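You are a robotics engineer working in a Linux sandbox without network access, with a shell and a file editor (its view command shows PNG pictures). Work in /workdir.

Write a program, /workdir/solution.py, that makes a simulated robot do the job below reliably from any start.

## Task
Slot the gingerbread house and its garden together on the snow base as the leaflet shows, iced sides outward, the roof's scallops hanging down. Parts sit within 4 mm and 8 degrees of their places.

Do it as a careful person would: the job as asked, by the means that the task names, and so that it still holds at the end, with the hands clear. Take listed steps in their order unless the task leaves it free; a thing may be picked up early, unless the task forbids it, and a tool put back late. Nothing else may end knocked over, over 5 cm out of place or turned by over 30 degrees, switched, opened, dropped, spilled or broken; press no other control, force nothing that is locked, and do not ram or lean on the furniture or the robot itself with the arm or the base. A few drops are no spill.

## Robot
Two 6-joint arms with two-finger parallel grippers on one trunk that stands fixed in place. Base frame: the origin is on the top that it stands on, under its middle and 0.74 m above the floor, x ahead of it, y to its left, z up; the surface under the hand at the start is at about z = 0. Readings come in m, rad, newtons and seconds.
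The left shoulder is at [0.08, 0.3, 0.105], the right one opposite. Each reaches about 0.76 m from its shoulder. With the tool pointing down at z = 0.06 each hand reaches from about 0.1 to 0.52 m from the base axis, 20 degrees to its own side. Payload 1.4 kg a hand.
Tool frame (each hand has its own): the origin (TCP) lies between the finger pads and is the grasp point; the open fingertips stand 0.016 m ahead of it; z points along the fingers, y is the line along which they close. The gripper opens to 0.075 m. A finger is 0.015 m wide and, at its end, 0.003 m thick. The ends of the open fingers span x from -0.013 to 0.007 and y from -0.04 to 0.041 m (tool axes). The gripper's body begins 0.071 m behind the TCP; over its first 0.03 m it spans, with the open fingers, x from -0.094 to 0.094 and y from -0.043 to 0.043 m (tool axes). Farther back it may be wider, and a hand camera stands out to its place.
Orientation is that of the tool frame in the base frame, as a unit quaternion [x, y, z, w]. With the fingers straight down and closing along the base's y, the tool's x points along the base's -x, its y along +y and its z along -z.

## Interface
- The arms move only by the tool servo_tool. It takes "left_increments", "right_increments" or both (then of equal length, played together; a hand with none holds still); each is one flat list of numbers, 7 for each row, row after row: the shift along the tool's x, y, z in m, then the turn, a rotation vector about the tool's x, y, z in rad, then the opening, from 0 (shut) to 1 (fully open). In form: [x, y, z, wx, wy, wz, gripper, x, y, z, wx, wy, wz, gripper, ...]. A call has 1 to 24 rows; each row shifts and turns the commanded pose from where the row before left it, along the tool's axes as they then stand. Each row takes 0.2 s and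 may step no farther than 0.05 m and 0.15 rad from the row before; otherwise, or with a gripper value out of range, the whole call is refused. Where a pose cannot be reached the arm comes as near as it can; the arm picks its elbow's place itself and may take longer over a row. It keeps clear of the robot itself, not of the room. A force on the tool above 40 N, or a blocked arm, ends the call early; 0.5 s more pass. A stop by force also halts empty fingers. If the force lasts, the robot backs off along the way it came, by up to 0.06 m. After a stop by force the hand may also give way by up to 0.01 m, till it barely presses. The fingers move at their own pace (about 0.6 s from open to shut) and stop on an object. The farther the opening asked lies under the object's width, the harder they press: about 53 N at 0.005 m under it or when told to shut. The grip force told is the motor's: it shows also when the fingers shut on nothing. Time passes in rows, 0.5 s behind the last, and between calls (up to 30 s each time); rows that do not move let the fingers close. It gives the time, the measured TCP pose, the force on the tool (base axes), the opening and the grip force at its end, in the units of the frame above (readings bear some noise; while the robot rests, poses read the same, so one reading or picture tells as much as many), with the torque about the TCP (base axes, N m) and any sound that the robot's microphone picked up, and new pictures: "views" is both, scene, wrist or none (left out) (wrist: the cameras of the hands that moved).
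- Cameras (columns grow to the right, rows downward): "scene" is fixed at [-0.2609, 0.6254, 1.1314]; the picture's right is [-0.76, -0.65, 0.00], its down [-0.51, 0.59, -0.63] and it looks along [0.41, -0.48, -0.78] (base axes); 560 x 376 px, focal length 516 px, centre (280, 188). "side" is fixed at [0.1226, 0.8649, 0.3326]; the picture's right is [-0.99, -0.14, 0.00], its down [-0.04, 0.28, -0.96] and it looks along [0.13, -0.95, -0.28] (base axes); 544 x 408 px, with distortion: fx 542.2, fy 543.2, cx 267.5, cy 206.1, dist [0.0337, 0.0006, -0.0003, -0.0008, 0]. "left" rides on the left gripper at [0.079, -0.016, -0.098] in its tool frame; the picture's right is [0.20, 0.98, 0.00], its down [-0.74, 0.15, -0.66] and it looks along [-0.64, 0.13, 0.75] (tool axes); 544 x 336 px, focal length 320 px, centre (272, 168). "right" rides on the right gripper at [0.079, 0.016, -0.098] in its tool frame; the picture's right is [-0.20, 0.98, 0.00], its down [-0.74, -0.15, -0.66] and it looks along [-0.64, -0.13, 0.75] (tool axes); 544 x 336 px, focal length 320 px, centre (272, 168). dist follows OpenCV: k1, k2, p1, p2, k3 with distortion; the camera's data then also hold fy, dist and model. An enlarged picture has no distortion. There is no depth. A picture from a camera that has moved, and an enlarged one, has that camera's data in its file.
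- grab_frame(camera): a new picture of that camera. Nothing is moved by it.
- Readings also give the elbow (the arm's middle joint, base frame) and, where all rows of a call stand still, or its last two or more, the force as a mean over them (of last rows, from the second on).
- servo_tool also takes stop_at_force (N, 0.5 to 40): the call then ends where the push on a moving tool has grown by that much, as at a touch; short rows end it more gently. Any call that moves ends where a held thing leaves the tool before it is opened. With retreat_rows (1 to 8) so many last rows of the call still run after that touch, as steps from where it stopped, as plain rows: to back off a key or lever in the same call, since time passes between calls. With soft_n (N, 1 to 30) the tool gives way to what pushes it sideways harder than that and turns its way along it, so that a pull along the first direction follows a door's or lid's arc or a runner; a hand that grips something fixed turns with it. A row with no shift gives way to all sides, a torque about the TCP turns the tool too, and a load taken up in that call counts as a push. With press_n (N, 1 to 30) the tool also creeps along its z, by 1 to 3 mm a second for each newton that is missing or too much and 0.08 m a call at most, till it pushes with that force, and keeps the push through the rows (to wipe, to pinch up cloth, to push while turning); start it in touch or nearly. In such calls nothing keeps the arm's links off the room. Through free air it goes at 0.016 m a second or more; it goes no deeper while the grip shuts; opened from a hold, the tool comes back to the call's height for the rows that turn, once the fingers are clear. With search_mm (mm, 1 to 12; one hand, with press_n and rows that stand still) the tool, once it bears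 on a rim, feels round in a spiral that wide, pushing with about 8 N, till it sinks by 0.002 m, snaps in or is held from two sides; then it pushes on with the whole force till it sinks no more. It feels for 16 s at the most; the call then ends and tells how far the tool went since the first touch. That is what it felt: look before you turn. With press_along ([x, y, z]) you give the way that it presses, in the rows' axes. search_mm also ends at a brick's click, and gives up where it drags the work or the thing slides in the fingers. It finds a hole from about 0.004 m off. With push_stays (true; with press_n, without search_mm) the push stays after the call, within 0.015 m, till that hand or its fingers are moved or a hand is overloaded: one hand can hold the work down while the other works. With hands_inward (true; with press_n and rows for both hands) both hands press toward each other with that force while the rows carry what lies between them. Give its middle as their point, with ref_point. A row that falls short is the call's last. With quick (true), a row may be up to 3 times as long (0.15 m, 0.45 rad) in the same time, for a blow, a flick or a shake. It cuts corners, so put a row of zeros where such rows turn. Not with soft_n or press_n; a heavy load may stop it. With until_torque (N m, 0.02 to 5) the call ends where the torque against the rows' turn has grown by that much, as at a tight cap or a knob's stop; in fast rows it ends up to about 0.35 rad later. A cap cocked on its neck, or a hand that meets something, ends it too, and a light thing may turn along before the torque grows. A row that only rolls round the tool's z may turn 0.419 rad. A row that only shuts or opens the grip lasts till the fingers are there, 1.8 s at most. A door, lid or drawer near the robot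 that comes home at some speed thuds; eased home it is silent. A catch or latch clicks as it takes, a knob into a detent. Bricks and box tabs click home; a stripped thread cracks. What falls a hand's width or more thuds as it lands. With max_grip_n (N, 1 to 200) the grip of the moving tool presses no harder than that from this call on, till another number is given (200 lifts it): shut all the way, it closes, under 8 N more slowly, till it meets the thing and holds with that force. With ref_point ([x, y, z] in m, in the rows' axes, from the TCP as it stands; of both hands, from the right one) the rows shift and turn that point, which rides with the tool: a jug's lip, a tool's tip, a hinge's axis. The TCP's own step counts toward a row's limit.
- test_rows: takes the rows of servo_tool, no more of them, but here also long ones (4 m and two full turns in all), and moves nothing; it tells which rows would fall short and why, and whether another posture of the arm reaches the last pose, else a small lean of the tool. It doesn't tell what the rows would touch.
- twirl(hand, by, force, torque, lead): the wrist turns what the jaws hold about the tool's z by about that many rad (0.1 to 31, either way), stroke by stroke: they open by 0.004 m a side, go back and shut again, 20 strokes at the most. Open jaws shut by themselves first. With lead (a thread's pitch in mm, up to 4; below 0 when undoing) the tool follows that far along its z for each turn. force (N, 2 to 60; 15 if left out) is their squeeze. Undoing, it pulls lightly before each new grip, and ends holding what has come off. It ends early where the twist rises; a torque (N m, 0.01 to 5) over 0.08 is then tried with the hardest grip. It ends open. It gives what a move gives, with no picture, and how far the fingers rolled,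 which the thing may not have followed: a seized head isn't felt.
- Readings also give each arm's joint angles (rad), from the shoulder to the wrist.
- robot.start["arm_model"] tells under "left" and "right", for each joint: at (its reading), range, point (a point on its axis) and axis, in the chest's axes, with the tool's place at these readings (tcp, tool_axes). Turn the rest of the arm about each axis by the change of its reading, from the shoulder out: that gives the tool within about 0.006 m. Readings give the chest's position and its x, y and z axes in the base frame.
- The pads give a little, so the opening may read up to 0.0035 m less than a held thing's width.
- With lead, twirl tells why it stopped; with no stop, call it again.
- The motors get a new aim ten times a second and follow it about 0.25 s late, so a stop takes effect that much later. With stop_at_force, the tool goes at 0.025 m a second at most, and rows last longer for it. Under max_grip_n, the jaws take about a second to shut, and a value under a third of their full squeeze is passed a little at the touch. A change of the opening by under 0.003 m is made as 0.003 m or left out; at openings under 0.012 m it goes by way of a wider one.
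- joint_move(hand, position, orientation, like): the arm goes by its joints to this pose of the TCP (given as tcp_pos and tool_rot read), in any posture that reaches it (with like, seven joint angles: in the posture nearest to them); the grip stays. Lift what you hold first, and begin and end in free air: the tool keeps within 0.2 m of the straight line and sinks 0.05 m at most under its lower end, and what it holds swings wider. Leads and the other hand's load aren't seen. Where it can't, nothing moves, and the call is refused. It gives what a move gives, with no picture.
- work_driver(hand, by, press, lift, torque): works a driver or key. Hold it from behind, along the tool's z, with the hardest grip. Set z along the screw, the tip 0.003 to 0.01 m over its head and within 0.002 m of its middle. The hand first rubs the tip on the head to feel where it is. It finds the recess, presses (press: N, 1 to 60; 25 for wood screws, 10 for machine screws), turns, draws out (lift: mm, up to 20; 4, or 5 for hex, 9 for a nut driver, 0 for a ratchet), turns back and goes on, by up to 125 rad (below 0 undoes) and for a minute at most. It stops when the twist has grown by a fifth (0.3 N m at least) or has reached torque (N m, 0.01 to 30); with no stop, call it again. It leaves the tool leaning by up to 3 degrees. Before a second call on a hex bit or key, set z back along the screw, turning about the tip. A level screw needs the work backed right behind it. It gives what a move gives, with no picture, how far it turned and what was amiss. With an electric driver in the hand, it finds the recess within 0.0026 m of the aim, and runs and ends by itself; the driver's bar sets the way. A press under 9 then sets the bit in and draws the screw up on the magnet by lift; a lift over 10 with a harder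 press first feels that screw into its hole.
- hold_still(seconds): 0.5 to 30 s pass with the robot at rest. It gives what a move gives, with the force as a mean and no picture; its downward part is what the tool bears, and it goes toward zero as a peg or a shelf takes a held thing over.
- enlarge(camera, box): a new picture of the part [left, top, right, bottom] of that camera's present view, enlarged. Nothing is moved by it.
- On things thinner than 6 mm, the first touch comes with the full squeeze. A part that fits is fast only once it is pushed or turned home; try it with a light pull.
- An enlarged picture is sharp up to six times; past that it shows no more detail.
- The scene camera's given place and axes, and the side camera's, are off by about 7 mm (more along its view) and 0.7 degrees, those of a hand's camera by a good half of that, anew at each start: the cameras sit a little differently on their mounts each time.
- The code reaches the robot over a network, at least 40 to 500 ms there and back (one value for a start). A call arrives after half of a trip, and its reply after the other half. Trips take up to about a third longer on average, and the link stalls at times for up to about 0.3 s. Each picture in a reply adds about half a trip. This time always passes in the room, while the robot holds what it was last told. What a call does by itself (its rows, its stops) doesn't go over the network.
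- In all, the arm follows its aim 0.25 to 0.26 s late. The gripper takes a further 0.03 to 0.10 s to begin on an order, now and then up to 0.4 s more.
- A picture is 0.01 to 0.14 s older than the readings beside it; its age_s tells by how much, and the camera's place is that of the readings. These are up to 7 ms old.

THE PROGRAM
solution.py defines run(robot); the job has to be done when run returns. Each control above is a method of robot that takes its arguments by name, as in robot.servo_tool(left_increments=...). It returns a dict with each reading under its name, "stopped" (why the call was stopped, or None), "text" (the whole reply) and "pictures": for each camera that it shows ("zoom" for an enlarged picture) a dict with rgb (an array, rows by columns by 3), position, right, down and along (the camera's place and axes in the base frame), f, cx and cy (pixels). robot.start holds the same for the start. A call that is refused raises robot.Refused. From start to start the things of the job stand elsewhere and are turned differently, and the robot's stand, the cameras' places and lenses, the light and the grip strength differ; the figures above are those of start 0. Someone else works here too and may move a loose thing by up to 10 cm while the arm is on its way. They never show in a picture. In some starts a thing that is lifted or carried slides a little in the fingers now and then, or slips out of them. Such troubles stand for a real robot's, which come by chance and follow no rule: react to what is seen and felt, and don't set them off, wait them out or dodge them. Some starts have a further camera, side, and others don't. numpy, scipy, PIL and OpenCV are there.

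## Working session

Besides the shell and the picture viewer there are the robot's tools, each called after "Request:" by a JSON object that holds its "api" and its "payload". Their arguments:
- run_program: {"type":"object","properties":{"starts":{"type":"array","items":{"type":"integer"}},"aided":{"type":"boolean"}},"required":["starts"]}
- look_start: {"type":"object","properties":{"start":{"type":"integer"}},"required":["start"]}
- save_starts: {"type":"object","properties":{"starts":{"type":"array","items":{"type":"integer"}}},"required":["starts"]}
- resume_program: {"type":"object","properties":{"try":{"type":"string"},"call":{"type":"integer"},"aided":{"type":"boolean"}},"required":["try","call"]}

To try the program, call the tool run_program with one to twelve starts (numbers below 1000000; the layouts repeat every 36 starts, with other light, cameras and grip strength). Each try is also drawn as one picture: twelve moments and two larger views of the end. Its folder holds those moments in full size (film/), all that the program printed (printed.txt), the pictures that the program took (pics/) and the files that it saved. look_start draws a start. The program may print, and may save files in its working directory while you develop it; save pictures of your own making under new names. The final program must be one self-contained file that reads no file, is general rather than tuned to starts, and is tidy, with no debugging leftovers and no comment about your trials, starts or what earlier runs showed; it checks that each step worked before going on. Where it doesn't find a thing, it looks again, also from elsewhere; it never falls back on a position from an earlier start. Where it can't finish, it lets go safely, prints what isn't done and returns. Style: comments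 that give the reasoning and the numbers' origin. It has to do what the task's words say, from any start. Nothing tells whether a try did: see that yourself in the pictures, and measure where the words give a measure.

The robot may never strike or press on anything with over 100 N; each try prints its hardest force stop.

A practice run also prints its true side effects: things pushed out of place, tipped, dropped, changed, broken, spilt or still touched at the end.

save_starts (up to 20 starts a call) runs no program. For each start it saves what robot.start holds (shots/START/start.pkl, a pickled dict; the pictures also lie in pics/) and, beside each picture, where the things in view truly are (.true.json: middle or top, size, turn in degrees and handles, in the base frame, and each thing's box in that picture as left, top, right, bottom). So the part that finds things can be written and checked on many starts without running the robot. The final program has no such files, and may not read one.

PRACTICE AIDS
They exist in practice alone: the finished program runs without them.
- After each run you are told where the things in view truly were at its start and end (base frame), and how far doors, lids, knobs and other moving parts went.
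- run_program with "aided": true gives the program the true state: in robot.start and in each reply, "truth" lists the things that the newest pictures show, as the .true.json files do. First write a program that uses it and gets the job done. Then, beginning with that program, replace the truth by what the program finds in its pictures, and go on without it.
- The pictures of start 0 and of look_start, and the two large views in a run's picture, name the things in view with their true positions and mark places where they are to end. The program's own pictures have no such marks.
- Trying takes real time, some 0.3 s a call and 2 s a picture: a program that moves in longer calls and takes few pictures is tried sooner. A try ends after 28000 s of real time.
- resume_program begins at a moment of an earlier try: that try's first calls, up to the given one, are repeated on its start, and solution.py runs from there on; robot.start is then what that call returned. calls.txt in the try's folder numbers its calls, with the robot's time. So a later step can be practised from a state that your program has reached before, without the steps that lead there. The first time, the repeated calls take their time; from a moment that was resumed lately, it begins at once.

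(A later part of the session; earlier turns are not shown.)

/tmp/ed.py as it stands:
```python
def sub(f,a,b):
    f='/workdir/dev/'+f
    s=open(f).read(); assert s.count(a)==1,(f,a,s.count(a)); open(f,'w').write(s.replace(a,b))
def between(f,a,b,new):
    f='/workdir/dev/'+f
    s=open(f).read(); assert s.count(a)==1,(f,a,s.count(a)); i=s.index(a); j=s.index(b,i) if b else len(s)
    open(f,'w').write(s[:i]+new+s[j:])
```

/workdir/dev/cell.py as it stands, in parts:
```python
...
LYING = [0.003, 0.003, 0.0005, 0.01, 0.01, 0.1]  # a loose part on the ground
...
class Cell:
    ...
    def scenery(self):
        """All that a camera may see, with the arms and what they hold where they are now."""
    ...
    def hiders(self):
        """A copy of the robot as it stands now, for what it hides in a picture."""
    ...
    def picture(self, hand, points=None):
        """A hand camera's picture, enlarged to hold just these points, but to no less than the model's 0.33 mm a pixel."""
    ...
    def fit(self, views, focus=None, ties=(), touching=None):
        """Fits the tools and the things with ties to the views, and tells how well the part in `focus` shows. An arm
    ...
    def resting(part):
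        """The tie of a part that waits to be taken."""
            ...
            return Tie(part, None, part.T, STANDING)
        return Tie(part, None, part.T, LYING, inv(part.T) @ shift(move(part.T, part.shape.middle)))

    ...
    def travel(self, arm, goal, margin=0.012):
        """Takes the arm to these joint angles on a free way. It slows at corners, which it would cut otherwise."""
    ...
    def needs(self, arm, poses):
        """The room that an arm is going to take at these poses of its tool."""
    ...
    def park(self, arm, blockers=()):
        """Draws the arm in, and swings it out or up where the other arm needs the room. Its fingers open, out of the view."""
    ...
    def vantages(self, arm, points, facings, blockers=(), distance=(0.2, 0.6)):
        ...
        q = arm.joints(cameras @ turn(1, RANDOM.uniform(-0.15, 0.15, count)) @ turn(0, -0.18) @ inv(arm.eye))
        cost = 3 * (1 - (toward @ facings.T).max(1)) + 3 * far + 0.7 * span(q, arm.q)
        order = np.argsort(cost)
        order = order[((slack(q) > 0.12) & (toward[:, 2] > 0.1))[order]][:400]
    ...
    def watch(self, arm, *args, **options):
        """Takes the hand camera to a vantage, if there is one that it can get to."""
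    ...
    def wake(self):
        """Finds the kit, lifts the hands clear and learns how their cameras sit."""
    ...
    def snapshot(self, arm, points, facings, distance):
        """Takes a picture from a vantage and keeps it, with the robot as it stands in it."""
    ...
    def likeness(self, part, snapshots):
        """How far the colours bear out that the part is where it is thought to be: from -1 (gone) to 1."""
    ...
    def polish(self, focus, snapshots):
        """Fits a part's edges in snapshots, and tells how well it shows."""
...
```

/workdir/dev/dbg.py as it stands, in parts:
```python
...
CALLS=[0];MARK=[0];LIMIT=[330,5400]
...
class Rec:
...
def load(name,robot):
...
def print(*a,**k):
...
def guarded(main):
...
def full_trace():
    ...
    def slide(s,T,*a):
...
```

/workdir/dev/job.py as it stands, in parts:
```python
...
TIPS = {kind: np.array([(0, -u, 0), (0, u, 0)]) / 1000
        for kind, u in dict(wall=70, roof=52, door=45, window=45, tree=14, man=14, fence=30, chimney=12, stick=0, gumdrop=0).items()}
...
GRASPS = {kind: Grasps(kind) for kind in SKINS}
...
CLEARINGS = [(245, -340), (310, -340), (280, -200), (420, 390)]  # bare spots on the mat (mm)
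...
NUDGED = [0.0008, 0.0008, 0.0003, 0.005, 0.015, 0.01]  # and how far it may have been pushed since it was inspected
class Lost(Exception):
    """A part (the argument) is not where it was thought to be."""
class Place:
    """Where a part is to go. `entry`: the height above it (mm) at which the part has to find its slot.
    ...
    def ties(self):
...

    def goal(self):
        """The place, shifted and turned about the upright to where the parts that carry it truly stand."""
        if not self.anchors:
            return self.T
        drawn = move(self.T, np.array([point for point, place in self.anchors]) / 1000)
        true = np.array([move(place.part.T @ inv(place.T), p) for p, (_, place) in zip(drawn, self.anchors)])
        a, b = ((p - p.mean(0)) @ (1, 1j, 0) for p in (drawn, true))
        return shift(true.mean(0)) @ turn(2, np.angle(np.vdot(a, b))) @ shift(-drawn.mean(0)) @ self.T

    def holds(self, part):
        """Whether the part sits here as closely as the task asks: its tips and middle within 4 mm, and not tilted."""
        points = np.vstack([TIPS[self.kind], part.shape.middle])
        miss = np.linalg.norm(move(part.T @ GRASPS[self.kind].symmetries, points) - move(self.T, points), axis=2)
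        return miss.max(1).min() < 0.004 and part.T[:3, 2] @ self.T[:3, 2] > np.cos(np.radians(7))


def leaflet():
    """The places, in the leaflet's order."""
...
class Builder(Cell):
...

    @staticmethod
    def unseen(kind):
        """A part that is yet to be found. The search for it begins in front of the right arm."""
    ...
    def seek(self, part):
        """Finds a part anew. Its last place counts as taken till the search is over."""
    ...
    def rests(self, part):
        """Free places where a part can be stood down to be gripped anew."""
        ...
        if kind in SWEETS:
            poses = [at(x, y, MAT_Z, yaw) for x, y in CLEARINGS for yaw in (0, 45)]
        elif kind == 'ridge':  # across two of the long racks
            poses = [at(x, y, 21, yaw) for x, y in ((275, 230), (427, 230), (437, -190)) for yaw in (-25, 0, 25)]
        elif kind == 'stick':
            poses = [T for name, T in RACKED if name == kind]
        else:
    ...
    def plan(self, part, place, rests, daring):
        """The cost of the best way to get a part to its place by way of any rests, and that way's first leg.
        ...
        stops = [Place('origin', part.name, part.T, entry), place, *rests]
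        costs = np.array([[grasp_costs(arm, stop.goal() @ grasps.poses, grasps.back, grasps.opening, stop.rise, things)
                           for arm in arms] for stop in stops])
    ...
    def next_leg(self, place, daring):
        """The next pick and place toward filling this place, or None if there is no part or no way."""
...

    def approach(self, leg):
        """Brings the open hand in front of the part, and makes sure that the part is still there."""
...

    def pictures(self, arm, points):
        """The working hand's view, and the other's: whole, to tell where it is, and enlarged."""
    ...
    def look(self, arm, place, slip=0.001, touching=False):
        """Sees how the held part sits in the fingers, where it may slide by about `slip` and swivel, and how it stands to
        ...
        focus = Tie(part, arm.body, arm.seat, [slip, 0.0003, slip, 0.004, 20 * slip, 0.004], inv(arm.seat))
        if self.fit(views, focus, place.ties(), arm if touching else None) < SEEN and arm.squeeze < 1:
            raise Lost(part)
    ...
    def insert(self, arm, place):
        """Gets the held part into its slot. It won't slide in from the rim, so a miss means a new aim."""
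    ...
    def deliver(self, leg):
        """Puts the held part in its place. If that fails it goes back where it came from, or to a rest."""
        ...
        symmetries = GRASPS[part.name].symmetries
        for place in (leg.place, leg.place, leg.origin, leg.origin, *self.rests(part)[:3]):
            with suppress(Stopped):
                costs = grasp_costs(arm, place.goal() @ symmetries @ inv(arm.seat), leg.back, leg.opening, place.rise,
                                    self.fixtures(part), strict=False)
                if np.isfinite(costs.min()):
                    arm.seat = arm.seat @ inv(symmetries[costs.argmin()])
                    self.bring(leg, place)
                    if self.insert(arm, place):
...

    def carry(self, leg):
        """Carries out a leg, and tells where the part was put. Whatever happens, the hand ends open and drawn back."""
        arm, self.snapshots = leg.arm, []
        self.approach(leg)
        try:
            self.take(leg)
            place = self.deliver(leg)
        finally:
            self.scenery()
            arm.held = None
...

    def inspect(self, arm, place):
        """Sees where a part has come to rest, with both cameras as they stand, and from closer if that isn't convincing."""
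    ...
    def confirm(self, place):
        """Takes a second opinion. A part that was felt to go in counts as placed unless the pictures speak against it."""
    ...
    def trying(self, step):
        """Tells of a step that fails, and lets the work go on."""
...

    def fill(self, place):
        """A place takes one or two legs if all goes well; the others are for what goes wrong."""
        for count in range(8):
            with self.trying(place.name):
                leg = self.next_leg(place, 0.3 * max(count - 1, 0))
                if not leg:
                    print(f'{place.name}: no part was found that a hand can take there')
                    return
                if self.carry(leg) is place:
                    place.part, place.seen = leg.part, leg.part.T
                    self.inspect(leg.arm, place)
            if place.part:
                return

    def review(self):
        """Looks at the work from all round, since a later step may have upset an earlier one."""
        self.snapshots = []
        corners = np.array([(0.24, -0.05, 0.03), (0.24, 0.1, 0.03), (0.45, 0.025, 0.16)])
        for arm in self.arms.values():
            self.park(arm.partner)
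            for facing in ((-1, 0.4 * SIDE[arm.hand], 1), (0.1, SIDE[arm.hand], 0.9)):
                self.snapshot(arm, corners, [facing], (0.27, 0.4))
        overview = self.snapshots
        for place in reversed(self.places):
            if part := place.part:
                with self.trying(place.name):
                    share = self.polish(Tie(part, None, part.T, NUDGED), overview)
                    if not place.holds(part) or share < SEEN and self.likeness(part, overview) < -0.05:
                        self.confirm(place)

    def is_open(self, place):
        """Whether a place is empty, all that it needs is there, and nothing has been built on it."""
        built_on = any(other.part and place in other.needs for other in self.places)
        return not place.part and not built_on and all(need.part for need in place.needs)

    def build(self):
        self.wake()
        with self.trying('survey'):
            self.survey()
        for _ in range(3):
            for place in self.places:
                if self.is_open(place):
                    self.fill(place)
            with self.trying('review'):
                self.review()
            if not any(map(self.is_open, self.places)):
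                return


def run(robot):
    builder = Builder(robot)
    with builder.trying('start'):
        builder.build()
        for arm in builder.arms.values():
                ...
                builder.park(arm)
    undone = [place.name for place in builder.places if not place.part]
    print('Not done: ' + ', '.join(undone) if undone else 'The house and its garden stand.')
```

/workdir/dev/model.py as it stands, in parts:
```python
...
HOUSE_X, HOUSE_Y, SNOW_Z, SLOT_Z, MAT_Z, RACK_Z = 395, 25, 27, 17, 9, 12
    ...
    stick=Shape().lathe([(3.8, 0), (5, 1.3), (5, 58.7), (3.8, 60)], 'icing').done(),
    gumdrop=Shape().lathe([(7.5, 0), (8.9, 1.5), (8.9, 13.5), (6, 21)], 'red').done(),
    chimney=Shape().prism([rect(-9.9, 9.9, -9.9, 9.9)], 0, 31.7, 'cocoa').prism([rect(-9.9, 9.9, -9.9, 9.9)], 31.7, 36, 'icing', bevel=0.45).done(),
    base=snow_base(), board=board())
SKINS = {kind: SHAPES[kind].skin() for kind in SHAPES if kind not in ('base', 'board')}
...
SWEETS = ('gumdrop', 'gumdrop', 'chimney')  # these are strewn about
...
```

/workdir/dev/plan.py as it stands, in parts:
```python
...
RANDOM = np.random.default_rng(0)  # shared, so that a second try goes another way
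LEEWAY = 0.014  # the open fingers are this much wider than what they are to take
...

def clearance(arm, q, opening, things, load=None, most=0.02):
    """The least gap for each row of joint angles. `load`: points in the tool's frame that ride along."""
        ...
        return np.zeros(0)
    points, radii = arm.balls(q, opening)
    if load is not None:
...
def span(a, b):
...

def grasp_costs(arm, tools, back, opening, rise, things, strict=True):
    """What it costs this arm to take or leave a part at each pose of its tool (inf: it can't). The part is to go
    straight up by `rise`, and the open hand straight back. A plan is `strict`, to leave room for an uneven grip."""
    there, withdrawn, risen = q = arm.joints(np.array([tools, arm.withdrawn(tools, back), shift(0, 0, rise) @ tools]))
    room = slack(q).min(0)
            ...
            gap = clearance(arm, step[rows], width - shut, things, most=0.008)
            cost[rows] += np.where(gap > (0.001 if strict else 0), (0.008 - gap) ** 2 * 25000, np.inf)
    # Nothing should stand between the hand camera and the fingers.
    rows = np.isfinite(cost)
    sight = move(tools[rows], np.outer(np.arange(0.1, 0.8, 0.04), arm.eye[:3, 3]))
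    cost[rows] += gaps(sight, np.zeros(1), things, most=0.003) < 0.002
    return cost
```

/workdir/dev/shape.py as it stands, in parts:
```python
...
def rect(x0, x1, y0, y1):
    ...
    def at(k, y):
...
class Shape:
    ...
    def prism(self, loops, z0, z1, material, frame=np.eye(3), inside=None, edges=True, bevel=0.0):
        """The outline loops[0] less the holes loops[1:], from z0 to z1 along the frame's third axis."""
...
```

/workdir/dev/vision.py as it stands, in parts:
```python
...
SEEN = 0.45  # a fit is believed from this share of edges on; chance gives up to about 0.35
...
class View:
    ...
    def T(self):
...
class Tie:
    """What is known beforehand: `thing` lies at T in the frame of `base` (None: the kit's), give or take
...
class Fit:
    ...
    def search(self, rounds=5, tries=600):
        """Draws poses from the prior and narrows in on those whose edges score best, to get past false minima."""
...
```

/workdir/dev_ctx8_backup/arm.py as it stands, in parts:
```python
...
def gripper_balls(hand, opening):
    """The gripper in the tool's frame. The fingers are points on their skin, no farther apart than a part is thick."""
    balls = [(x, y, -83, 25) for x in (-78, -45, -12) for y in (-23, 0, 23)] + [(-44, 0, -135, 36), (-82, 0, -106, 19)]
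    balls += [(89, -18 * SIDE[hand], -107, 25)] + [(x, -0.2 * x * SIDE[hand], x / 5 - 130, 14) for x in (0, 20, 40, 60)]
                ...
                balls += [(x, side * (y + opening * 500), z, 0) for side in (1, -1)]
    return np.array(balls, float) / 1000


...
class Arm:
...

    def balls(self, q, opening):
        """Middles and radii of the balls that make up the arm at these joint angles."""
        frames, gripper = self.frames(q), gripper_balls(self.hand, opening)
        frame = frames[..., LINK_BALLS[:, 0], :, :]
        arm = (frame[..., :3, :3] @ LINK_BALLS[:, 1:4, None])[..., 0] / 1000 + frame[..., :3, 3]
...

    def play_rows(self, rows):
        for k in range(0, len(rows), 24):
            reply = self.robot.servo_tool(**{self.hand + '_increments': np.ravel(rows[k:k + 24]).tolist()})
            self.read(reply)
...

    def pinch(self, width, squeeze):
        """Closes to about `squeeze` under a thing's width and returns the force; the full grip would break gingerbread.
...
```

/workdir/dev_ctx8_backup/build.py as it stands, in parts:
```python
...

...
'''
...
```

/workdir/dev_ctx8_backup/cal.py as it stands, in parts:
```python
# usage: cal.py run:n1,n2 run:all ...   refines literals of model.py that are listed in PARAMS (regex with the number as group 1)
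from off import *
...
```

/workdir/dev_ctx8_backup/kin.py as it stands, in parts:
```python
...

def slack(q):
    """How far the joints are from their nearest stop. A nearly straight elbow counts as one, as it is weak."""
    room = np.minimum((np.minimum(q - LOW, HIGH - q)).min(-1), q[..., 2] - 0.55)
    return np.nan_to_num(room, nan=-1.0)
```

```bash
cd /workdir/dev; cp -r /workdir/dev /workdir/dev_ctx9_backup; cat > /tmp/e1.py <<'E'
import sys; sys.path.insert(0,'/tmp')
from ed import *
# kin: wrist near the base axis
between('kin.py','def slack(q):',None,'''def slack(q):
    """How far the joints are from their nearest stop. A nearly straight elbow counts as one, as it is weak, and so does
    a wrist over the arm's foot, where a small step of the tool would swing the whole arm round."""
    forearm = q[..., 1] + q[..., 2] - np.pi / 2
    out = (0.02 + UPPER_ARM * np.sin(q[..., 1]) + FOREARM[0] * np.cos(forearm) + FOREARM[2] * np.sin(forearm)
           + WRIST * np.cos(forearm + q[..., 3]))
    room = np.min([np.minimum(q - LOW, HIGH - q).min(-1), q[..., 2] - 0.55, 5 * (out - 0.04)], 0)
    return np.nan_to_num(room, nan=-1.0)
''')
# model
sub('model.py',"[(7.5, 0), (8.9, 1.5), (8.9, 13.5), (6, 21)]","[(7.5, 0), (8.9, 1.5), (8.9, 12), (6, 19.5), (1.5, 20.7)]")
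sub('model.py',"0, 31.7, 'cocoa').prism([rect(-9.9, 9.9, -9.9, 9.9)], 31.7, 36, 'icing', bevel=0.45)","0, 30.3, 'cocoa').prism([rect(-9.9, 9.9, -9.9, 9.9)], 30.3, 36, 'icing', bevel=0.9)")
# arm
sub('arm.py','''    """The gripper in the tool's frame. The fingers are points on their skin, no farther apart than a part is thick."""''',
'''    """The gripper in the tool's frame. The fingers are points on their skin, no farther apart than a part is thick.
    The balls grow toward the back, since the hand tilts by up to 3 degrees about its tips while it aims."""''')
sub('arm.py','''    return np.array(balls, float) / 1000
''','''    return np.array([(x, y, z, radius + 0.055 * max(-z, 0)) for x, y, z, radius in balls]) / 1000
''')
sub('arm.py','''    def play_rows(self, rows):
        for k in range(0, len(rows), 24):
            reply = self.robot.servo_tool(**{self.hand + '_increments': np.ravel(rows[k:k + 24]).tolist()})''',
'''    def play_rows(self, rows, **options):
        for k in range(0, len(rows), 24):
            reply = self.robot.servo_tool(**{self.hand + '_increments': np.ravel(rows[k:k + 24]).tolist()}, **options)''')
between('arm.py','    def pinch(self, width, squeeze):',None,'''    def clasp(self, width, force=4):
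        """Closes on a wide thing under the gripper's own limit on the force, and returns that force. It closes slowly."""
        self.grip = (width - 0.0055) / 0.075
        for _ in range(3):
            self.play_rows([[0] * 6 + [self.grip]] * 2, max_grip_n=force)
            if self.squeeze > 1:
                break
        return self.squeeze

    def pinch(self, width, squeeze):
        """Closes to about `squeeze` under a thin thing's width and returns the force. Here the gripper's own limit comes
        too late for gingerbread. The fingers act as a spring of 5 N a mm. They go by 2 mm from where they are, and squeeze
        fully if they stall short of what is asked. So a second row eases the order, too little to move them."""
        start, wanted = self.opening * 1000, (width - squeeze) * 1000
        aim = 2 * start + 2 * round(wanted / 2 - start)
        asked = (aim + 0.5, min(aim + 1.35, width * 1000 + 0.3))
        self.grip = asked[1] / 75
        # A row that stands still would wait for the fingers.
        self.play_rows([[0, 0, step, 0, 0, 0, mm / 75] for step, mm in zip((0.0002, -0.0002), asked)], max_grip_n=200)
        return self.squeeze
''')
# cell
sub('cell.py','''        return Tie(part, None, part.T, LYING, inv(part.T) @ shift(move(part.T, part.shape.middle)))''',
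'''        # Nothing in a picture tells how a round thing is turned, so that is not left to chance.
        spread = LYING[:5] + [0.002] if part.name == 'gumdrop' and part.T[2, 2] > 0.95 else LYING
        return Tie(part, None, part.T, spread, inv(part.T) @ shift(move(part.T, part.shape.middle)))''')
sub('cell.py','''        cost = 3 * (1 - (toward @ facings.T).max(1)) + 3 * far + 0.7 * span(q, arm.q)
''','''        # Gingerbread shows well against the table, and badly against the brown walls beyond it.
        behind = target - toward * target[2] / np.maximum(toward[:, 2:], 0.01)
        dim = (np.abs(behind[:, :2] - (0.335, 0.02)) > (0.365, 0.5)).any(1)
        cost = 3 * (1 - (toward @ facings.T).max(1)) + 3 * far + 0.7 * span(q, arm.q) + dim
''')
E
python3 /tmp/e1.py; cat /tmp/t3.py; python3 - <<'E'
import sys; sys.path.insert(0,'/workdir/dev')
from kin import *
q=np.array([[0.1,-0.45,1.45,1.1,1.5,0],[0,-0.45,1.95,1.1,1.5,0],[0,0.43,1.347,1.365,1.559,0]])
for x in q:
    F=links('left',x); print(np.hypot(*(F[4,:2,3]-(0.06,0.3))), slack(x))
    f=x[1]+x[2]-np.pi/2; print(0.02+.264*np.sin(x[1])+.245*np.cos(f)+.06*np.sin(f)+.074*np.cos(f+x[3]))
E
```

```text
import sys,warnings; sys.path.insert(0,'/workdir/dev'); warnings.simplefilter('ignore')
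from off import *
FakeRobot.Refused=KeyError
def go(sx,sy):
    r=FakeRobot();r.start=pickle.load(open(f'/workdir/shots/0/start.pkl','rb'))
    c=Builder(r);c.stand_at(shift(sx/1e3,sy/1e3,0))
    for hand,arm in c.arms.items(): arm.q=PARKED[0].copy()
    c.lost=[]
    c.parts+= [Thing('chimney',SHAPES['chimney'],at(290,-421,10,30)@turn(1,np.pi/2)@shift(0,0,-.018)),Thing('gumdrop',SHAPES['gumdrop'],at(371,-233,9)),Thing('gumdrop',SHAPES['gumdrop'],at(486,-354,9))]
    pl=c.plan;costs=[]
    def plan(*a):
        r=pl(*a);costs.append(r);return r
    c.plan=plan
    out=[];t=time.time()
    for p in c.places:
        s=p.name+':'
        for k in range(4):
            leg=c.next_leg(p,0)
            if not leg: s+='NONE';part=c.spares(p)[0];part.T=p.T;p.part=part;p.seen=p.T;break
            s+=leg.arm.hand[0]+'%.1f'%[x for x,l in costs if l is leg][0]
            leg.part.T=leg.end@inv(leg.grasp)
            if leg.place is p: p.part=leg.part;p.seen=leg.part.T;break
            s+='(%d,%d)'%tuple(leg.part.T[:2,3]*1e3)
        out.append(s)
    print((sx,sy),'%.0fs'%(time.time()-t),' | '.join(out),flush=True)
for a in sys.argv[1:]: go(*map(int,a.split(',')))
0.14278884505249814 0.43599999999999994
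0.14278884505249814
0.18345824012735473 0.43599999999999994
0.18345824012735473
0.3821182126196112 0.17100000000000004
0.38211821261961115
```

```bash
cd /workdir/runs; cat > /tmp/sh.py <<'E'
import sys,glob,re,collections
S=collections.defaultdict(list)
for d in sorted(sum((glob.glob(f'/workdir/runs/{a}_start*') for a in sys.argv[1:]),[])):
    for l in open(d+'/log.txt'):
        m=re.search(r'===== (.*)',l)
        if m: name=m[1]
        m=re.search(r'\] fit \d+ .*share ([\d.]+)',l)
        if m: sh=m[1]
        if '> bring' in l: S[name.split()[-1]].append(sh[1:])
for k,v in S.items(): print(k,' '.join(v))
E
python3 /tmp/sh.py 051
```

```text
wall .78 .79 .73 .81 .76 .84 .84 .84 .79 .81 .71 .81
gable .55 .77 .78 .66 .70 .66 .56 .82 .83 .74 .75 .53 .81 .81 .35 .79 .76
roof .90 .79 .78 .88 .76 .80 .74 .77 .77 .83 .93 .80 .78 .93 .75 .77
ridge .72 .77 .67 .74 .46 .68 .48
gumdrop .47 .48 .48 .45 .59 .49 .45 .32 .71 .45 .40 .44 .15 .35 .58 .64 .34 .39 .64 .47 .66 .42
stick .30 .19 .07 .80 .55 .70 .82 .56 .77 .67 .43 .54 .14
chimney .36 .48 .39 .35 .44
tree .50 .46 .50 .53 .54
man .46 .52 .47 .49 .52
fence .69 .79 .68 .77 .65 .68 .77 .72 .79
```

```bash
cd /workdir/dev; cat > /tmp/e2.py <<'E'
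import sys; sys.path.insert(0,'/tmp')
from ed import *
J='job.py'
between(J,'    def goal(self):','def leaflet():','''    def goal(self):
        """The place, shifted and turned about the upright to where the parts that carry it truly stand."""
        if not self.anchors or not all(place.part for place in self.carriers):
            return self.T
        drawn = move(self.T, np.array([point for point, place in self.anchors]) / 1000)
        true = np.array([move(place.part.T @ inv(place.T), p) for p, (_, place) in zip(drawn, self.anchors)])
        a, b = ((p - p.mean(0)) @ (1, 1j, 0) for p in (drawn, true))
        return shift(true.mean(0)) @ turn(2, np.angle(np.vdot(a, b))) @ shift(-drawn.mean(0)) @ self.T

    def holds(self, part, T=None):
        """Whether the part sits at its goal (or at T) as closely as the task asks: tips and middle within 4 mm, not tilted."""
        T, points = self.goal() if T is None else T, np.vstack([TIPS[self.kind], part.shape.middle])
        miss = np.linalg.norm(move(part.T @ GRASPS[self.kind].symmetries, points) - move(T, points), axis=2)
        return miss.max(1).min() < 0.004 and part.T[:3, 2] @ T[:3, 2] > np.cos(np.radians(7))


''')
sub(J,'''            poses = [at(x, y, MAT_Z, yaw) for x, y in CLEARINGS for yaw in (0, 45)]
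''','''            poses = [at(x, y, MAT_Z, yaw) for x, y in CLEARINGS for yaw in (0, 45)]
            if kind == 'chimney' and part.T[2, 2] < 0.5:  # one that lies may have to be turned round first
                poses += [at(x, y, MAT_Z + 10, yaw) @ turn(1, np.pi / 2) @ shift(0, 0, -0.018)
                          for x, y in CLEARINGS[:3] for yaw in range(0, 360, 90)]
''')
between(J,'    def approach(self, leg):','    def pictures(self, arm, points):','''    def aim(self, leg):
        """The tool's pose for the grasp. There is known to be room for it only near where it was planned."""
        T = leg.part.T @ leg.grasp
        off = twist(inv(leg.origin.T @ leg.grasp) @ T)
        if np.linalg.norm(off[:3]) + 0.06 * np.linalg.norm(off[3:]) > 0.009:
            raise Stopped('the part has moved')
        return T

    def approach(self, leg):
        """Brings the open hand in front of the part, and makes sure that the part is still there."""
        arm, part = leg.arm, leg.part
        ends = [part.T @ leg.grasp, leg.end]
        self.park(arm.partner, self.needs(arm, ends + [arm.withdrawn(T, leg.back) for T in ends]))
        arm.open_to(leg.opening)
        self.travel(arm, arm.joints(arm.withdrawn(ends[0], leg.back)))
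        view = self.picture(arm.hand)
        # A plate that is seen edge-on shows little of itself, so only a vote against it counts.
        least = 0.1 if part.name in SWEETS else -0.05
        if self.fit([view], self.resting(part)) < SEEN and self.likeness(part, [(view, self.hiders())]) < least:
            raise Lost(part)
        arm.settle(arm.withdrawn(self.aim(leg), leg.back), np.zeros(3), 0.002, 3)

    def take(self, leg):
        """Closes the fingers round the part with 3 to 7 N: gingerbread may snap from about 9 N on."""
        arm, part = leg.arm, leg.part
        arm.slide(self.aim(leg))
        if np.linalg.norm((arm.tool() - self.aim(leg))[:3, 3]) > 0.007:
            raise Stopped('the hand is held up')
        self.fit([self.picture(arm.hand)], self.resting(part))
        arm.settle(self.aim(leg), np.zeros(3), 0.0012)
        # A pinch varies by some tenths of a mm, so the same one gets a few tries before a harder one. Squeezes are in mm.
        squeezes, least = ((0.9, 1.3, 1.7, 2.5), 1.8) if part.name == 'stick' else ((0.5, 0.5, 0.5, 0.5, 0.8, 0.8), 3.5)
        for squeeze in squeezes:
            if arm.clasp(leg.width) > 1.8 if leg.width > 0.012 else arm.pinch(leg.width, squeeze / 1000) > least:
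                break
            arm.open_to(leg.opening)
        else:
            raise Lost(part)
        # The pads centre the part and turn it flat between them.
        off = twist(inv(arm.tool()) @ part.T @ leg.grasp) * (1, 0, 1, 0, 1, 0)
        arm.held, arm.seat = part, screw(off) @ inv(leg.grasp)

    @contextmanager
    def holding(self, leg):
        """Grips a part. Whatever happens then, the hand ends open and drawn back."""
        arm, self.snapshots = leg.arm, []
        self.approach(leg)
        try:
            self.take(leg)
            yield
        finally:
            self.scenery()
            arm.held = None
            arm.open_to(leg.opening)
            with suppress(NoWay):
                arm.slide(arm.withdrawn(arm.tool(), leg.back))

    def lift(self, leg):
        """Draws the held part out of its slot. One that leans there comes out along its own height."""
        arm, part = leg.arm, leg.part
        up = part.T[:3, 2] if part.T[2, 2] > 0.97 else np.array([0, 0, 1])
        clear = shift(leg.origin.rise * up) @ arm.tool()
        for _ in range(3):
            with suppress(Stopped):
                return arm.slide(clear)
            if arm.squeeze < 1:
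                break
        arm.held = None
        raise Lost(part)

''')
between(J,'''        if self.fit(views, focus, place.ties(), arm if touching else None) < SEEN''','    @staticmethod\n    def misses','''        share = self.fit(views, focus, place.ties(), arm if touching else None)
        if share < SEEN and arm.squeeze < 1:
            raise Lost(part)
        return share

    def bring(self, leg, place, again):
        """Carries the held part over its place and brings the other hand's camera to watch from the side.
        If the part shows badly from there, or this is done `again`, chance picks another side."""
        arm, goal, skin = leg.arm, place.goal(), SKINS[place.kind]
        tool = goal @ inv(arm.seat)
        blockers = self.needs(arm, [tool, arm.withdrawn(tool, leg.back)])
        self.park(arm.partner, blockers)
        self.travel(arm, arm.joints(shift(0, 0, place.rise) @ tool))
        sight = goal[:3, 3] - (tool @ arm.eye)[:3, 3]
        aside = np.array([sight[1], -sight[0], 0]) / np.hypot(*sight[:2])
        foot = move(shift(0, 0, place.entry + 0.004) @ goal, skin[skin[:, 2] < 0.001])
        for chance in (0.4 * again, 0.4, 0.6):
            facings = np.array([aside, -aside]) + (0, 0, 0.6) + RANDOM.uniform(-1, 1, (2, 3)) * chance + (0, 0, chance)
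            self.watch(arm.partner, foot[::len(foot) // 8 + 1], facings, blockers)
            if self.look(arm, place, 0.002) > 0.4:
                return

''')
sub(J,'''        for place in (leg.place, leg.place, leg.origin, leg.origin, *self.rests(part)[:3]):''','''        for count, place in enumerate((leg.place, leg.place, leg.origin, leg.origin, *self.rests(part)[:3])):''')
sub(J,'self.bring(leg, place)','self.bring(leg, place, count > 0)')
between(J,'    def carry(self, leg):','    def inspect(','''    def carry(self, leg):
        """Carries out a leg, and tells where the part was put."""
        with self.holding(leg):
            self.lift(leg)
            place = self.deliver(leg)
        leg.part.T = place.goal()
        return place

''')
between(J,'    def fill(self, place):','    def is_open(','''    def fill(self, place):
        """A place takes one to three legs if all goes well; the others are for what goes wrong."""
        failures = 0
        for _ in range(8):
            failures += 1
            with self.trying(place.name):
                leg = self.next_leg(place, 0.5 * max(failures - 2, 0))
                if not leg:
                    print(f'{place.name}: no part was found that a hand can take there')
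                    return
                end = self.carry(leg)
                if end is place:
                    place.part, place.seen = leg.part, leg.part.T
                    self.inspect(leg.arm, place)
                elif end is leg.place:
                    failures -= 1
            if place.part or failures > 4:
                return

    def review(self):
        """Looks at the work from all round, since a later step may have upset an earlier one."""
        self.snapshots = []
        corners = np.array([(0.24, -0.05, 0.03), (0.24, 0.1, 0.03), (0.45, 0.025, 0.16)])
        for arm in self.arms.values():
            self.park(arm.partner)
            for facing in ((-1, 0.4 * SIDE[arm.hand], 1), (0.1, SIDE[arm.hand], 0.9)):
                self.snapshot(arm, corners, [facing], (0.27, 0.4))
        overview = self.snapshots
        for place in self.places:
            if part := place.part:
                with self.trying(place.name):
                    share = self.polish(Tie(part, None, part.T, NUDGED), overview)
                    if not place.holds(part) or share < SEEN and self.likeness(part, overview) < -0.05:
                        self.confirm(place)
                    place.seen = part.T

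    def straighten(self, place):
        """The gables have play in the walls, and stay leaning once their load is off their feet. The ridge, gripped
        where it is and drawn back along its length, takes them along. Tells whether that was called for."""
        ridge = place.part
        if not ridge or abs((ridge.T - place.T)[0, 3]) < 0.0025:
            return False
        leg = self.plan(ridge, Place(place.name, place.kind, place.T, 0), [], 0)[1]
        if not leg:
            raise NoWay('no hand can get at the ridge')
        with self.holding(leg):
            upright = shift((place.T - ridge.T)[0, 3], 0, 0) @ leg.arm.tool()
            leg.arm.slide(upright, 0.001)
            leg.arm.settle(upright, np.zeros(3), 0.001, 3)
        for rider in self.places:
            if rider.part and place in rider.carriers:
                rider.part.T = rider.goal()
        return True

''')
between(J,'    def build(self):','def run(robot):','''    def build(self):
        self.wake()
        with self.trying('survey'):
            self.survey()
        ridge, = (place for place in self.places if place.kind == 'ridge')
        for rounds_left in (3, 2, 1, 0):
            for place in self.places:
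                if self.is_open(place):
                    self.fill(place)
            with self.trying('review'):
                self.review()
                if rounds_left and self.straighten(ridge):
                    continue
                if not any(map(self.is_open, self.places)):
                    return


''')
sub(J,"if not place.part]\n    print('Not done","if not (place.part and place.holds(place.part, place.T))]\n    print('Not done")
E
python3 /tmp/e2.py; cat x.py; cat off.py; (python3 /tmp/t3.py 0,0 0,-50 > /tmp/o1.txt 2>&1 &  python3 /tmp/t3.py 50,100 0,100 > /tmp/o2.txt 2>&1; wait); cat /tmp/o1.txt /tmp/o2.txt
```

```text
from dbg import *
#--
full_trace()
run=guarded(run)
# offline helper: a fake robot from a saved start
from dbg import *
class FakeRobot: pass
def fake(s):
    r=FakeRobot();r.start=pickle.load(open(f'/workdir/shots/{s}/start.pkl','rb'))
    c=Builder(r);c.locate(r.start['pictures']);return c
import dbg
from v import sheet
def refit(d,n):
    c,views,a,k=load(f'/workdir/runs/{d}/f{n:03d}.pkl',FakeRobot())
    return c,views,a,k
def wire(view,things,box,scale,only=None):
    """crop with thin model edges"""
    x0,y0,x1,y1=box
    im=cv2.resize(np.ascontiguousarray(view.rgb[y0:y1,x0:x1,::-1]),None,fx=scale,fy=scale,interpolation=cv2.INTER_CUBIC)
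    pts,al,ow=Probes.edge_points(view,things,.35,[])
    px,z=view.project(pts);ok=(px>(x0,y0)).all(1)&(px<(x1,y1)).all(1)&(z>.02);px=px[ok];z=z[ok]
    dep=Caster(view,things).cast(px[:,None]+np.array([[.03,.02],[-.03,-.02],[.02,-.03],[-.02,.03]]))[1].max(1)
    for q in px[dep>z-.0012]: cv2.circle(im,tuple(np.rint(((q-(x0,y0)+.5)*scale-.5)*16).astype(int)),10,(0,255,0),-1,cv2.LINE_AA,4)
    return im
(0, 0) 208s left wall:l1.5 | right wall:l1.5 | window gable:r5.9(475,-200)r2.2 | door gable:r1.6 | left roof:l4.1(240,250)r2.6 | right roof:l7.4 | ridge:l7.0 | back gumdrop:r5.2(245,-340)r3.7 | front gumdrop:r6.1(245,-340)r3.3 | chimney:r3.0 | left stick:r1.6 | right stick:r1.5 | tree:r1.6 | man:r1.6 | left fence:l3.0 | right fence:r2.3
(0, -50) 85s left wall:l1.5 | right wall:l1.6 | window gable:r5.2(240,250)l2.6 | door gable:l1.7 | left roof:l4.6 | right roof:NONE | ridge:l4.0 | back gumdrop:r6.1(280,-200)l4.6(420,390)l3.0 | front gumdrop:r5.8(280,-200)l3.1 | chimney:r3.0 | left stick:r1.6 | right stick:r1.5 | tree:l2.3 | man:r1.6 | left fence:l3.0 | right fence:r2.3
(50, 100) 116s left wall:r1.5 | right wall:l1.6 | window gable:r2.5 | door gable:r2.4 | left roof:r1.7 | right roof:l6.1 | ridge:l5.1 | back gumdrop:r2.8 | front gumdrop:r5.0 | chimney:r4.3 | left stick:r1.6 | right stick:r1.5 | tree:r1.6 | man:r1.6 | left fence:r2.3 | right fence:r2.3
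(0, 100) 117s left wall:r1.6 | right wall:l1.8 | window gable:r3.1 | door gable:r2.4 | left roof:r2.9 | right roof:l6.2 | ridge:l5.7(275,230)r4.0 | back gumdrop:r4.5(245,-340)r3.0 | front gumdrop:r4.8 | chimney:r4.2 | left stick:r1.6 | right stick:r1.5 | tree:r1.6 | man:r1.6 | left fence:r2.3 | right fence:r2.3
```

```bash
cd /workdir/dev; cat > /tmp/e3.py <<'E'
import sys; sys.path.insert(0,'/tmp')
from ed import *
sub('arm.py','''part is thick.
    The balls grow toward the back, since the hand tilts by up to 3 degrees about its tips while it aims."""''','''part is thick."""''')
sub('arm.py','''    return np.array([(x, y, z, radius + 0.055 * max(-z, 0)) for x, y, z, radius in balls]) / 1000
''','''    return np.array(balls, float) / 1000
''')
sub('arm.py','''    def balls(self, q, opening):
        """Middles and radii of the balls that make up the arm at these joint angles."""
        frames, gripper = self.frames(q), gripper_balls(self.hand, opening)
''','''    def balls(self, q, opening, sway=0.0):
        """Middles and radii of the balls that make up the arm at these joint angles, with room for the hand to `sway` (rad)."""
        frames, gripper = self.frames(q), gripper_balls(self.hand, opening)
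        gripper[:, 3] -= sway * np.minimum(gripper[:, 2], 0)
''')
sub('plan.py','def clearance(arm, q, opening, things, load=None, most=0.02):','def clearance(arm, q, opening, things, load=None, most=0.02, sway=0.0):')
sub('plan.py','points, radii = arm.balls(q, opening)','points, radii = arm.balls(q, opening, sway)')
sub('plan.py','''            cost[rows] += np.where(gap > (0.001 if strict else 0), (0.008 - gap) ** 2 * 25000, np.inf)
''','''            cost[rows] += np.where(gap > (0.001 if strict else 0), (0.008 - gap) ** 2 * 25000, np.inf)
        # The hand tilts by up to 3 degrees while it aims, so its back is better off with more room.
        rows = np.isfinite(cost) & (opening == width)
        cost[rows] += 300 * (0.005 - clearance(arm, there[rows], width - LEEWAY, things, most=0.005, sway=0.055))
''')
E
python3 /tmp/e3.py; (python3 /tmp/t3.py 0,0 > /tmp/o1.txt 2>&1 &  python3 /tmp/t3.py 0,-50 50,100 > /tmp/o2.txt 2>&1; wait); cat /tmp/o1.txt /tmp/o2.txt
```

```text
(0, 0) 282s left wall:l1.5 | right wall:l1.5 | window gable:r5.9(475,-200)r2.2 | door gable:r1.6 | left roof:l3.8(240,250)r2.3 | right roof:l4.1 | ridge:l7.1 | back gumdrop:r6.2(245,-340)r4.7 | front gumdrop:r7.2(245,-340)r4.3 | chimney:r3.0 | left stick:r1.6 | right stick:r1.5 | tree:r1.6 | man:r1.6 | left fence:r3.1 | right fence:r2.3
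(0, -50) 237s left wall:l1.5 | right wall:l1.6 | window gable:r5.1(240,250)l2.6 | door gable:l1.7 | left roof:l4.6 | right roof:l4.0 | ridge:l4.9 | back gumdrop:r6.5(245,-340)r5.0 | front gumdrop:r6.9(280,-200)l4.1 | chimney:r3.0 | left stick:r1.6 | right stick:r1.5 | tree:l2.3 | man:r1.6 | left fence:l3.3 | right fence:r2.3
(50, 100) 54s left wall:r1.5 | right wall:l1.6 | window gable:r2.5 | door gable:r2.4 | left roof:r1.7 | right roof:l3.9 | ridge:l5.9 | back gumdrop:r3.7 | front gumdrop:r6.3 | chimney:r4.8(310,-322)r2.9 | left stick:r1.6 | right stick:r1.5 | tree:r1.6 | man:r1.6 | left fence:r2.3 | right fence:r2.3
```

```bash
cd /workdir/dev; cat > /tmp/e4.py <<'E'
import sys; sys.path.insert(0,'/tmp')
from ed import *
between('plan.py','def grasp_costs(','    there, withdrawn','''def grasp_costs(arm, tools, back, opening, place, things, strict=True):
    """What it costs this arm to take or leave a part at each pose of its tool (inf: it can't). The part is to go
    straight up out of the place, and the open hand straight back. A plan is `strict`, to leave room for an uneven grip."""
''')
sub('plan.py','shift(0, 0, rise) @ tools','shift(0, 0, place.rise) @ tools')
sub('plan.py','''        # The hand tilts by up to 3 degrees while it aims, so its back is better off with more room.
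        rows = np.isfinite(cost) & (opening == width)
''','''        # The hand tilts by up to 3 degrees while it aims, so near the house its back is better off with more room.
        rows = np.isfinite(cost) & (opening == width) & (place.name not in ('origin', 'rest'))
''')
sub('job.py','grasps.opening, stop.rise, things)','grasps.opening, stop, things)')
sub('job.py','leg.opening, place.rise,\n','leg.opening, place,\n')
E
python3 /tmp/e4.py
cat > x.py <<'E'
from dbg import *
#--
full_trace()
def main(robot):
    b=Builder(robot);b.wake();b.survey()
    for name in ('back gumdrop','chimney','ridge'):
        place=[p for p in b.places if p.name==name][0]
        while b.lost: b.seek(b.lost[0]);del b.lost[0]
        part=[p for p in b.parts if p.name==place.kind][0]
        leg=b.plan(part,Place('rest',place.kind,part.T,0),[],0)[1]
        if not leg: print('no leg',name);continue
        with b.trying(name):
          with b.holding(leg):
            arm=leg.arm;out=['first %.1f F%.1f'%(arm.opening*1e3,arm.squeeze)]
            for f in (3,3,3,4,4,4,5,5,5):
                arm.open_to(leg.opening);c=CALLS[0]
                arm.clasp(leg.width,f);s='%d:%d %.1f F%.1f'%(f,CALLS[0]-c,arm.opening*1e3,arm.squeeze)
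                arm.relax();out.append(s+'/%.1f'%arm.squeeze)
            b.lift(leg);arm.relax()
            out.append('lifted %.1f F%.1f'%(arm.opening*1e3,arm.squeeze))
            arm.slide(shift(0,0,-leg.origin.rise)@arm.tool())
            print(name,' | '.join(out))
run=guarded(main)
E
python3 build.py dbg x
```

```text
2229 lines
```

Request:
{"api": "run_program", "payload": {"starts": [1,5]}}

```text
start 1: the program ran to its end; ended at 265 s after 119 calls; force stops 0; side effects: gb ridge broken; picture: runs/052_start1/film.png
truly, at the start (base frame, m): gingerbread side wall middle [0.24, 0.25, 0.047], turned -90.0 degrees; gingerbread side wall middle [0.31, 0.25, 0.047], turned -90.0 degrees; gingerbread door gable middle [0.4, -0.2, 0.071], turned -90.0 degrees; gingerbread window gable middle [0.475, -0.2, 0.071], turned -90.0 degrees; gingerbread roof panel middle [0.39, 0.25, 0.045], turned -90.0 degrees; gingerbread roof panel middle [0.465, 0.25, 0.045], turned -90.0 degrees; gingerbread ridge strip middle [0.3, 0.392, 0.026], turned -90.0 degrees; gingerbread chimney middle [0.22, -0.331, 0.027], turned 45.0 degrees; gumdrop middle [0.278, -0.219, 0.02], turned -85.0 degrees; peppermint stick middle [0.385, -0.345, 0.042], turned -90.0 degrees; gingerbread fence middle [0.24, -0.155, 0.03], turned -90.0 degrees; gumdrop middle [0.367, -0.204, 0.02], turned 131.0 degrees; peppermint stick middle [0.455, -0.345, 0.042], turned -90.0 degrees; gingerbread fence middle [0.24, -0.245, 0.03], turned -90.0 degrees; gingerbread fir tree middle [0.32, -0.155, 0.05], turned -90.0 degrees; gingerbread man middle [0.32, -0.24, 0.047], turned -90.0 degrees
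truly, at the end (base frame, m): gingerbread side wall middle [0.24, 0.25, 0.047], turned -90.0 degrees; gingerbread side wall middle [0.31, 0.25, 0.047], turned -90.0 degrees; gingerbread door gable middle [0.4, -0.2, 0.071], turned -90.0 degrees; gingerbread window gable middle [0.475, -0.2, 0.071], turned -90.0 degrees; gingerbread roof panel middle [0.39, 0.25, 0.045], turned -90.0 degrees; gingerbread roof panel middle [0.465, 0.25, 0.045], turned -90.0 degrees; gingerbread ridge strip middle [7.45, 0.25, -60.733], turned -90.0 degrees; gingerbread chimney middle [0.218, -0.33, 0.027], turned 45.0 degrees; gumdrop middle [0.278, -0.219, 0.02], turned -84.0 degrees; peppermint stick middle [0.385, -0.345, 0.042], turned -90.0 degrees; gingerbread fence middle [0.24, -0.155, 0.03], turned -90.0 degrees; gumdrop middle [0.367, -0.204, 0.02], turned 131.0 degrees; peppermint stick middle [0.455, -0.345, 0.042], turned -90.0 degrees; gingerbread fence middle [0.24, -0.245, 0.03], turned -90.0 degrees; gingerbread fir tree middle [0.32, -0.155, 0.05], turned -90.0 degrees; gingerbread man middle [0.32, -0.24, 0.047], turned -90.0 degrees
no leg back gumdrop
chimney first 19.8 F6.4 | 3:1 19.8 F6.5/6.4 | 3:1 19.8 F6.2/6.6 | 3:1 19.8 F5.2/5.9 | 4:1 19.8 F6.3/6.4 | 4:1 19.8 F7.2/6.0 | 4:1 19.8 F5.8/5.9 | 5:1 19.8 F6.4/6.7 | 5:1 19.8 F6.7/6.4 | 5:1 19.8 F6.7/6.1 | lifted 19.8 F6.3
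ridge: stopped in row 2 (left hand): the held thing left the tool; the commanded pose is now the measured one

start 5: the program ran to its end; ended at 303 s after 163 calls; force stops 0; side effects: gb chimney broken; picture: runs/052_start5/film.png
truly, at the start (base frame, m): gingerbread side wall middle [0.24, 0.25, 0.047], turned -90.0 degrees; gingerbread side wall middle [0.31, 0.25, 0.047], turned -90.0 degrees; gingerbread door gable middle [0.4, -0.2, 0.071], turned -90.0 degrees; gingerbread window gable middle [0.475, -0.2, 0.071], turned -90.0 degrees; gingerbread roof panel middle [0.39, 0.25, 0.045], turned -90.0 degrees; gingerbread roof panel middle [0.465, 0.25, 0.045], turned -90.0 degrees; gingerbread ridge strip middle [0.3, 0.392, 0.026], turned -90.0 degrees; gingerbread chimney middle [0.47, -0.305, 0.027], turned -108.0 degrees; gumdrop middle [0.344, -0.333, 0.02], turned 160.0 degrees; peppermint stick middle [0.385, -0.345, 0.042], turned -90.0 degrees; gingerbread fence middle [0.24, -0.155, 0.03], turned -90.0 degrees; gumdrop middle [0.293, -0.24, 0.02], turned -97.0 degrees; peppermint stick middle [0.455, -0.345, 0.042], turned -90.0 degrees; gingerbread fence middle [0.24, -0.245, 0.03], turned -90.0 degrees; gingerbread fir tree middle [0.32, -0.155, 0.05], turned -90.0 degrees; gingerbread man middle [0.32, -0.24, 0.047], turned -90.0 degrees
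truly, at the end (base frame, m): gingerbread side wall middle [0.24, 0.25, 0.047], turned -90.0 degrees; gingerbread side wall middle [0.31, 0.25, 0.047], turned -90.0 degrees; gingerbread door gable middle [0.4, -0.2, 0.071], turned -90.0 degrees; gingerbread window gable middle [0.475, -0.2, 0.071], turned -90.0 degrees; gingerbread roof panel middle [0.39, 0.25, 0.045], turned -90.0 degrees; gingerbread roof panel middle [0.465, 0.25, 0.045], turned -90.0 degrees; gingerbread ridge strip middle [0.291, 0.387, 0.026], turned -90.0 degrees; gingerbread chimney middle [7.45, -0.75, -60.722], turned -108.0 degrees; gumdrop middle [0.34, -0.334, 0.02], turned 159.0 degrees; peppermint stick middle [0.385, -0.345, 0.042], turned -90.0 degrees; gingerbread fence middle [0.24, -0.155, 0.03], turned -90.0 degrees; gumdrop middle [0.293, -0.24, 0.02], turned -97.0 degrees; peppermint stick middle [0.455, -0.345, 0.042], turned -90.0 degrees; gingerbread fence middle [0.24, -0.245, 0.03], turned -90.0 degrees; gingerbread fir tree middle [0.32, -0.155, 0.05], turned -90.0 degrees; gingerbread man middle [0.32, -0.24, 0.047], turned -90.0 degrees
back gumdrop first 16.2 F5.5 | 3:1 16.5 F2.6/2.2 | 3:1 15.9 F5.2/5.4 | 3:1 16.5 F1.6/2.7 | 4:1 15.9 F5.5/5.2 | 4:1 15.9 F6.3/6.5 | 4:1 15.9 F6.4/6.0 | 5:1 15.9 F5.9/6.0 | 5:1 15.9 F6.1/5.9 | 5:1 16.2 F5.9/5.0 | lifted 15.9 F5.2
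chimney: stopped in row 2 (right hand): the held thing left the tool; the commanded pose is now the measured one
ridge first 35.6 F6.3 | 3:1 35.6 F6.3/5.8 | 3:1 35.6 F6.0/6.0 | 3:1 35.6 F6.6/5.9 | 4:1 35.6 F6.3/6.1 | 4:1 35.9 F5.5/5.5 | 4:1 35.6 F5.8/6.1 | 5:1 35.6 F5.9/5.5 | 5:1 35.6 F6.2/6.3 | 5:1 35.6 F5.8/6.6 | lifted 35.6 F6.2
```

```bash
cd /workdir/runs; python3 - <<'E'
import pickle
for d in ('052_start1','052_start5'):
    L=pickle.load(open(d+'/calls.pkl','rb'));t=0
    idx=[i for i,(n,name,k,r) in enumerate(L) if r.get('stopped')]
    print(d)
    for n,name,k,r in L[idx[0]-7:idx[0]+2]:
        if name!='servo_tool': continue
        h='left' if 'left_increments' in k else 'right'
        print(n,h,k.get('max_grip_n'),'ask %.1f'%(k[h+'_increments'][-1]*75),'->%.1f F%.1f'%(r[h+'_opening']*1e3,r[h+'_finger_force']),'dt %.1f'%(r['t']-t),r[h+'_wrist_force'],r['stopped']);t=r['t']
    print(L[idx[0]][3]['text'][:600])
E
```

```text
052_start1
110 left None ask 50.0 ->50.0 F0.0 dt 249.9 [1.6, -1.5, -1.3] None
111 left None ask 50.0 ->50.0 F0.1 dt 1.1 [-0.6, -1.4, -1.7] None
112 left None ask 50.0 ->50.0 F0.0 dt 2.2 [0.8, -0.8, 2.0] None
114 left None ask 50.0 ->50.0 F0.1 dt 1.9 [1.3, 2.2, 0.0] None
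115 left 4 ask 30.5 ->35.8 F4.3 dt 2.3 [2.9, 1.4, 0.8] None
116 left None ask 50.0 ->49.8 F0.1 dt 1.5 [0.4, 0.0, 0.4] None
117 left 3 ask 30.5 ->31.2 F1.6 dt 2.3 [1.2, -0.4, 0.6] stopped in row 2 (left hand): the held thing left the tool; the commanded pose is now the measured one
118 left None ask 50.0 ->49.6 F0.1 dt 1.8 [0.4, 0.9, 0.2] None
t: 261.2
left_tcp_pos: [0.301, 0.3955, 0.0359]
left_tool_rot: [0.018, 1.0, -0.005, 0.023]
left_wrist_force: [1.2, -0.4, 0.6]
left_mean force: [-0.14, 0.12, 0.01]
left_wrist_torque: [0.01, 0.02, 0.01]
left_opening: 0.0312
left_finger_force: 1.6
left_joint angles: [-0.332, 0.129, 0.0, 2.04, 0.932, 1.545, -0.368]
left_elbow: [0.111, 0.3182, 0.3669]
right_tcp_pos: [0.2894, -0.2998, 0.1875]
right_tool_rot: [-0.002, 0.966, 0.0, 0.258]
right_wrist_force: [-0.2, 0.1, -0.8]
right_mean force: [0.14, -0.34, -0.39]
right_wrist_torque: [0.03, 0.0, -0.02]
right_opening: 0.075
right_finger_force: 0.1
right_j
052_start5
108 right None ask 34.0 ->35.1 F0.1 dt 218.3 [-5.1, 0.2, -0.7] None
110 right None ask 34.0 ->35.1 F0.0 dt 1.4 [6.0, -0.3, 0.9] None
111 right None ask 34.0 ->35.1 F0.1 dt 0.9 [0.7, 0.9, -1.5] None
112 right None ask 34.0 ->35.1 F0.0 dt 2.1 [1.2, -1.6, 1.4] None
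114 right None ask 34.0 ->35.1 F0.1 dt 1.4 [2.4, -0.2, 0.4] None
115 right 4 ask 14.5 ->15.7 F0.1 dt 2.5 [0.7, 0.0, -1.0] stopped in row 2 (right hand): the held thing left the tool; the commanded pose is now the measured one
116 right None ask 34.0 ->33.5 F0.1 dt 1.5 [0.3, -0.5, 0.8] None
t: 226.6
left_tcp_pos: [0.2892, 0.303, 0.1897]
left_tool_rot: [-0.002, 0.962, 0.005, 0.272]
left_wrist_force: [0.7, -0.1, -0.2]
left_mean force: [0.23, 0.02, 0.37]
left_wrist_torque: [0.02, 0.02, -0.01]
left_opening: 0.0751
left_finger_force: 0.0
left_joint angles: [-0.007, -0.469, 0.0, 1.97, 1.089, 1.578, -0.005]
left_elbow: [-0.039, 0.2989, 0.3401]
right_tcp_pos: [0.4675, -0.3073, 0.0437]
right_tool_rot: [-0.613, 0.782, 0.098, 0.061]
right_wrist_force: [0.7, 0.0, -1.0]
right_mean force: [4.77, -0.56, 0.75]
right_wrist_torque: [0.02, 0.01, 0.0]
right_opening: 0.0157
right_finger_force: 0.1
ri
```

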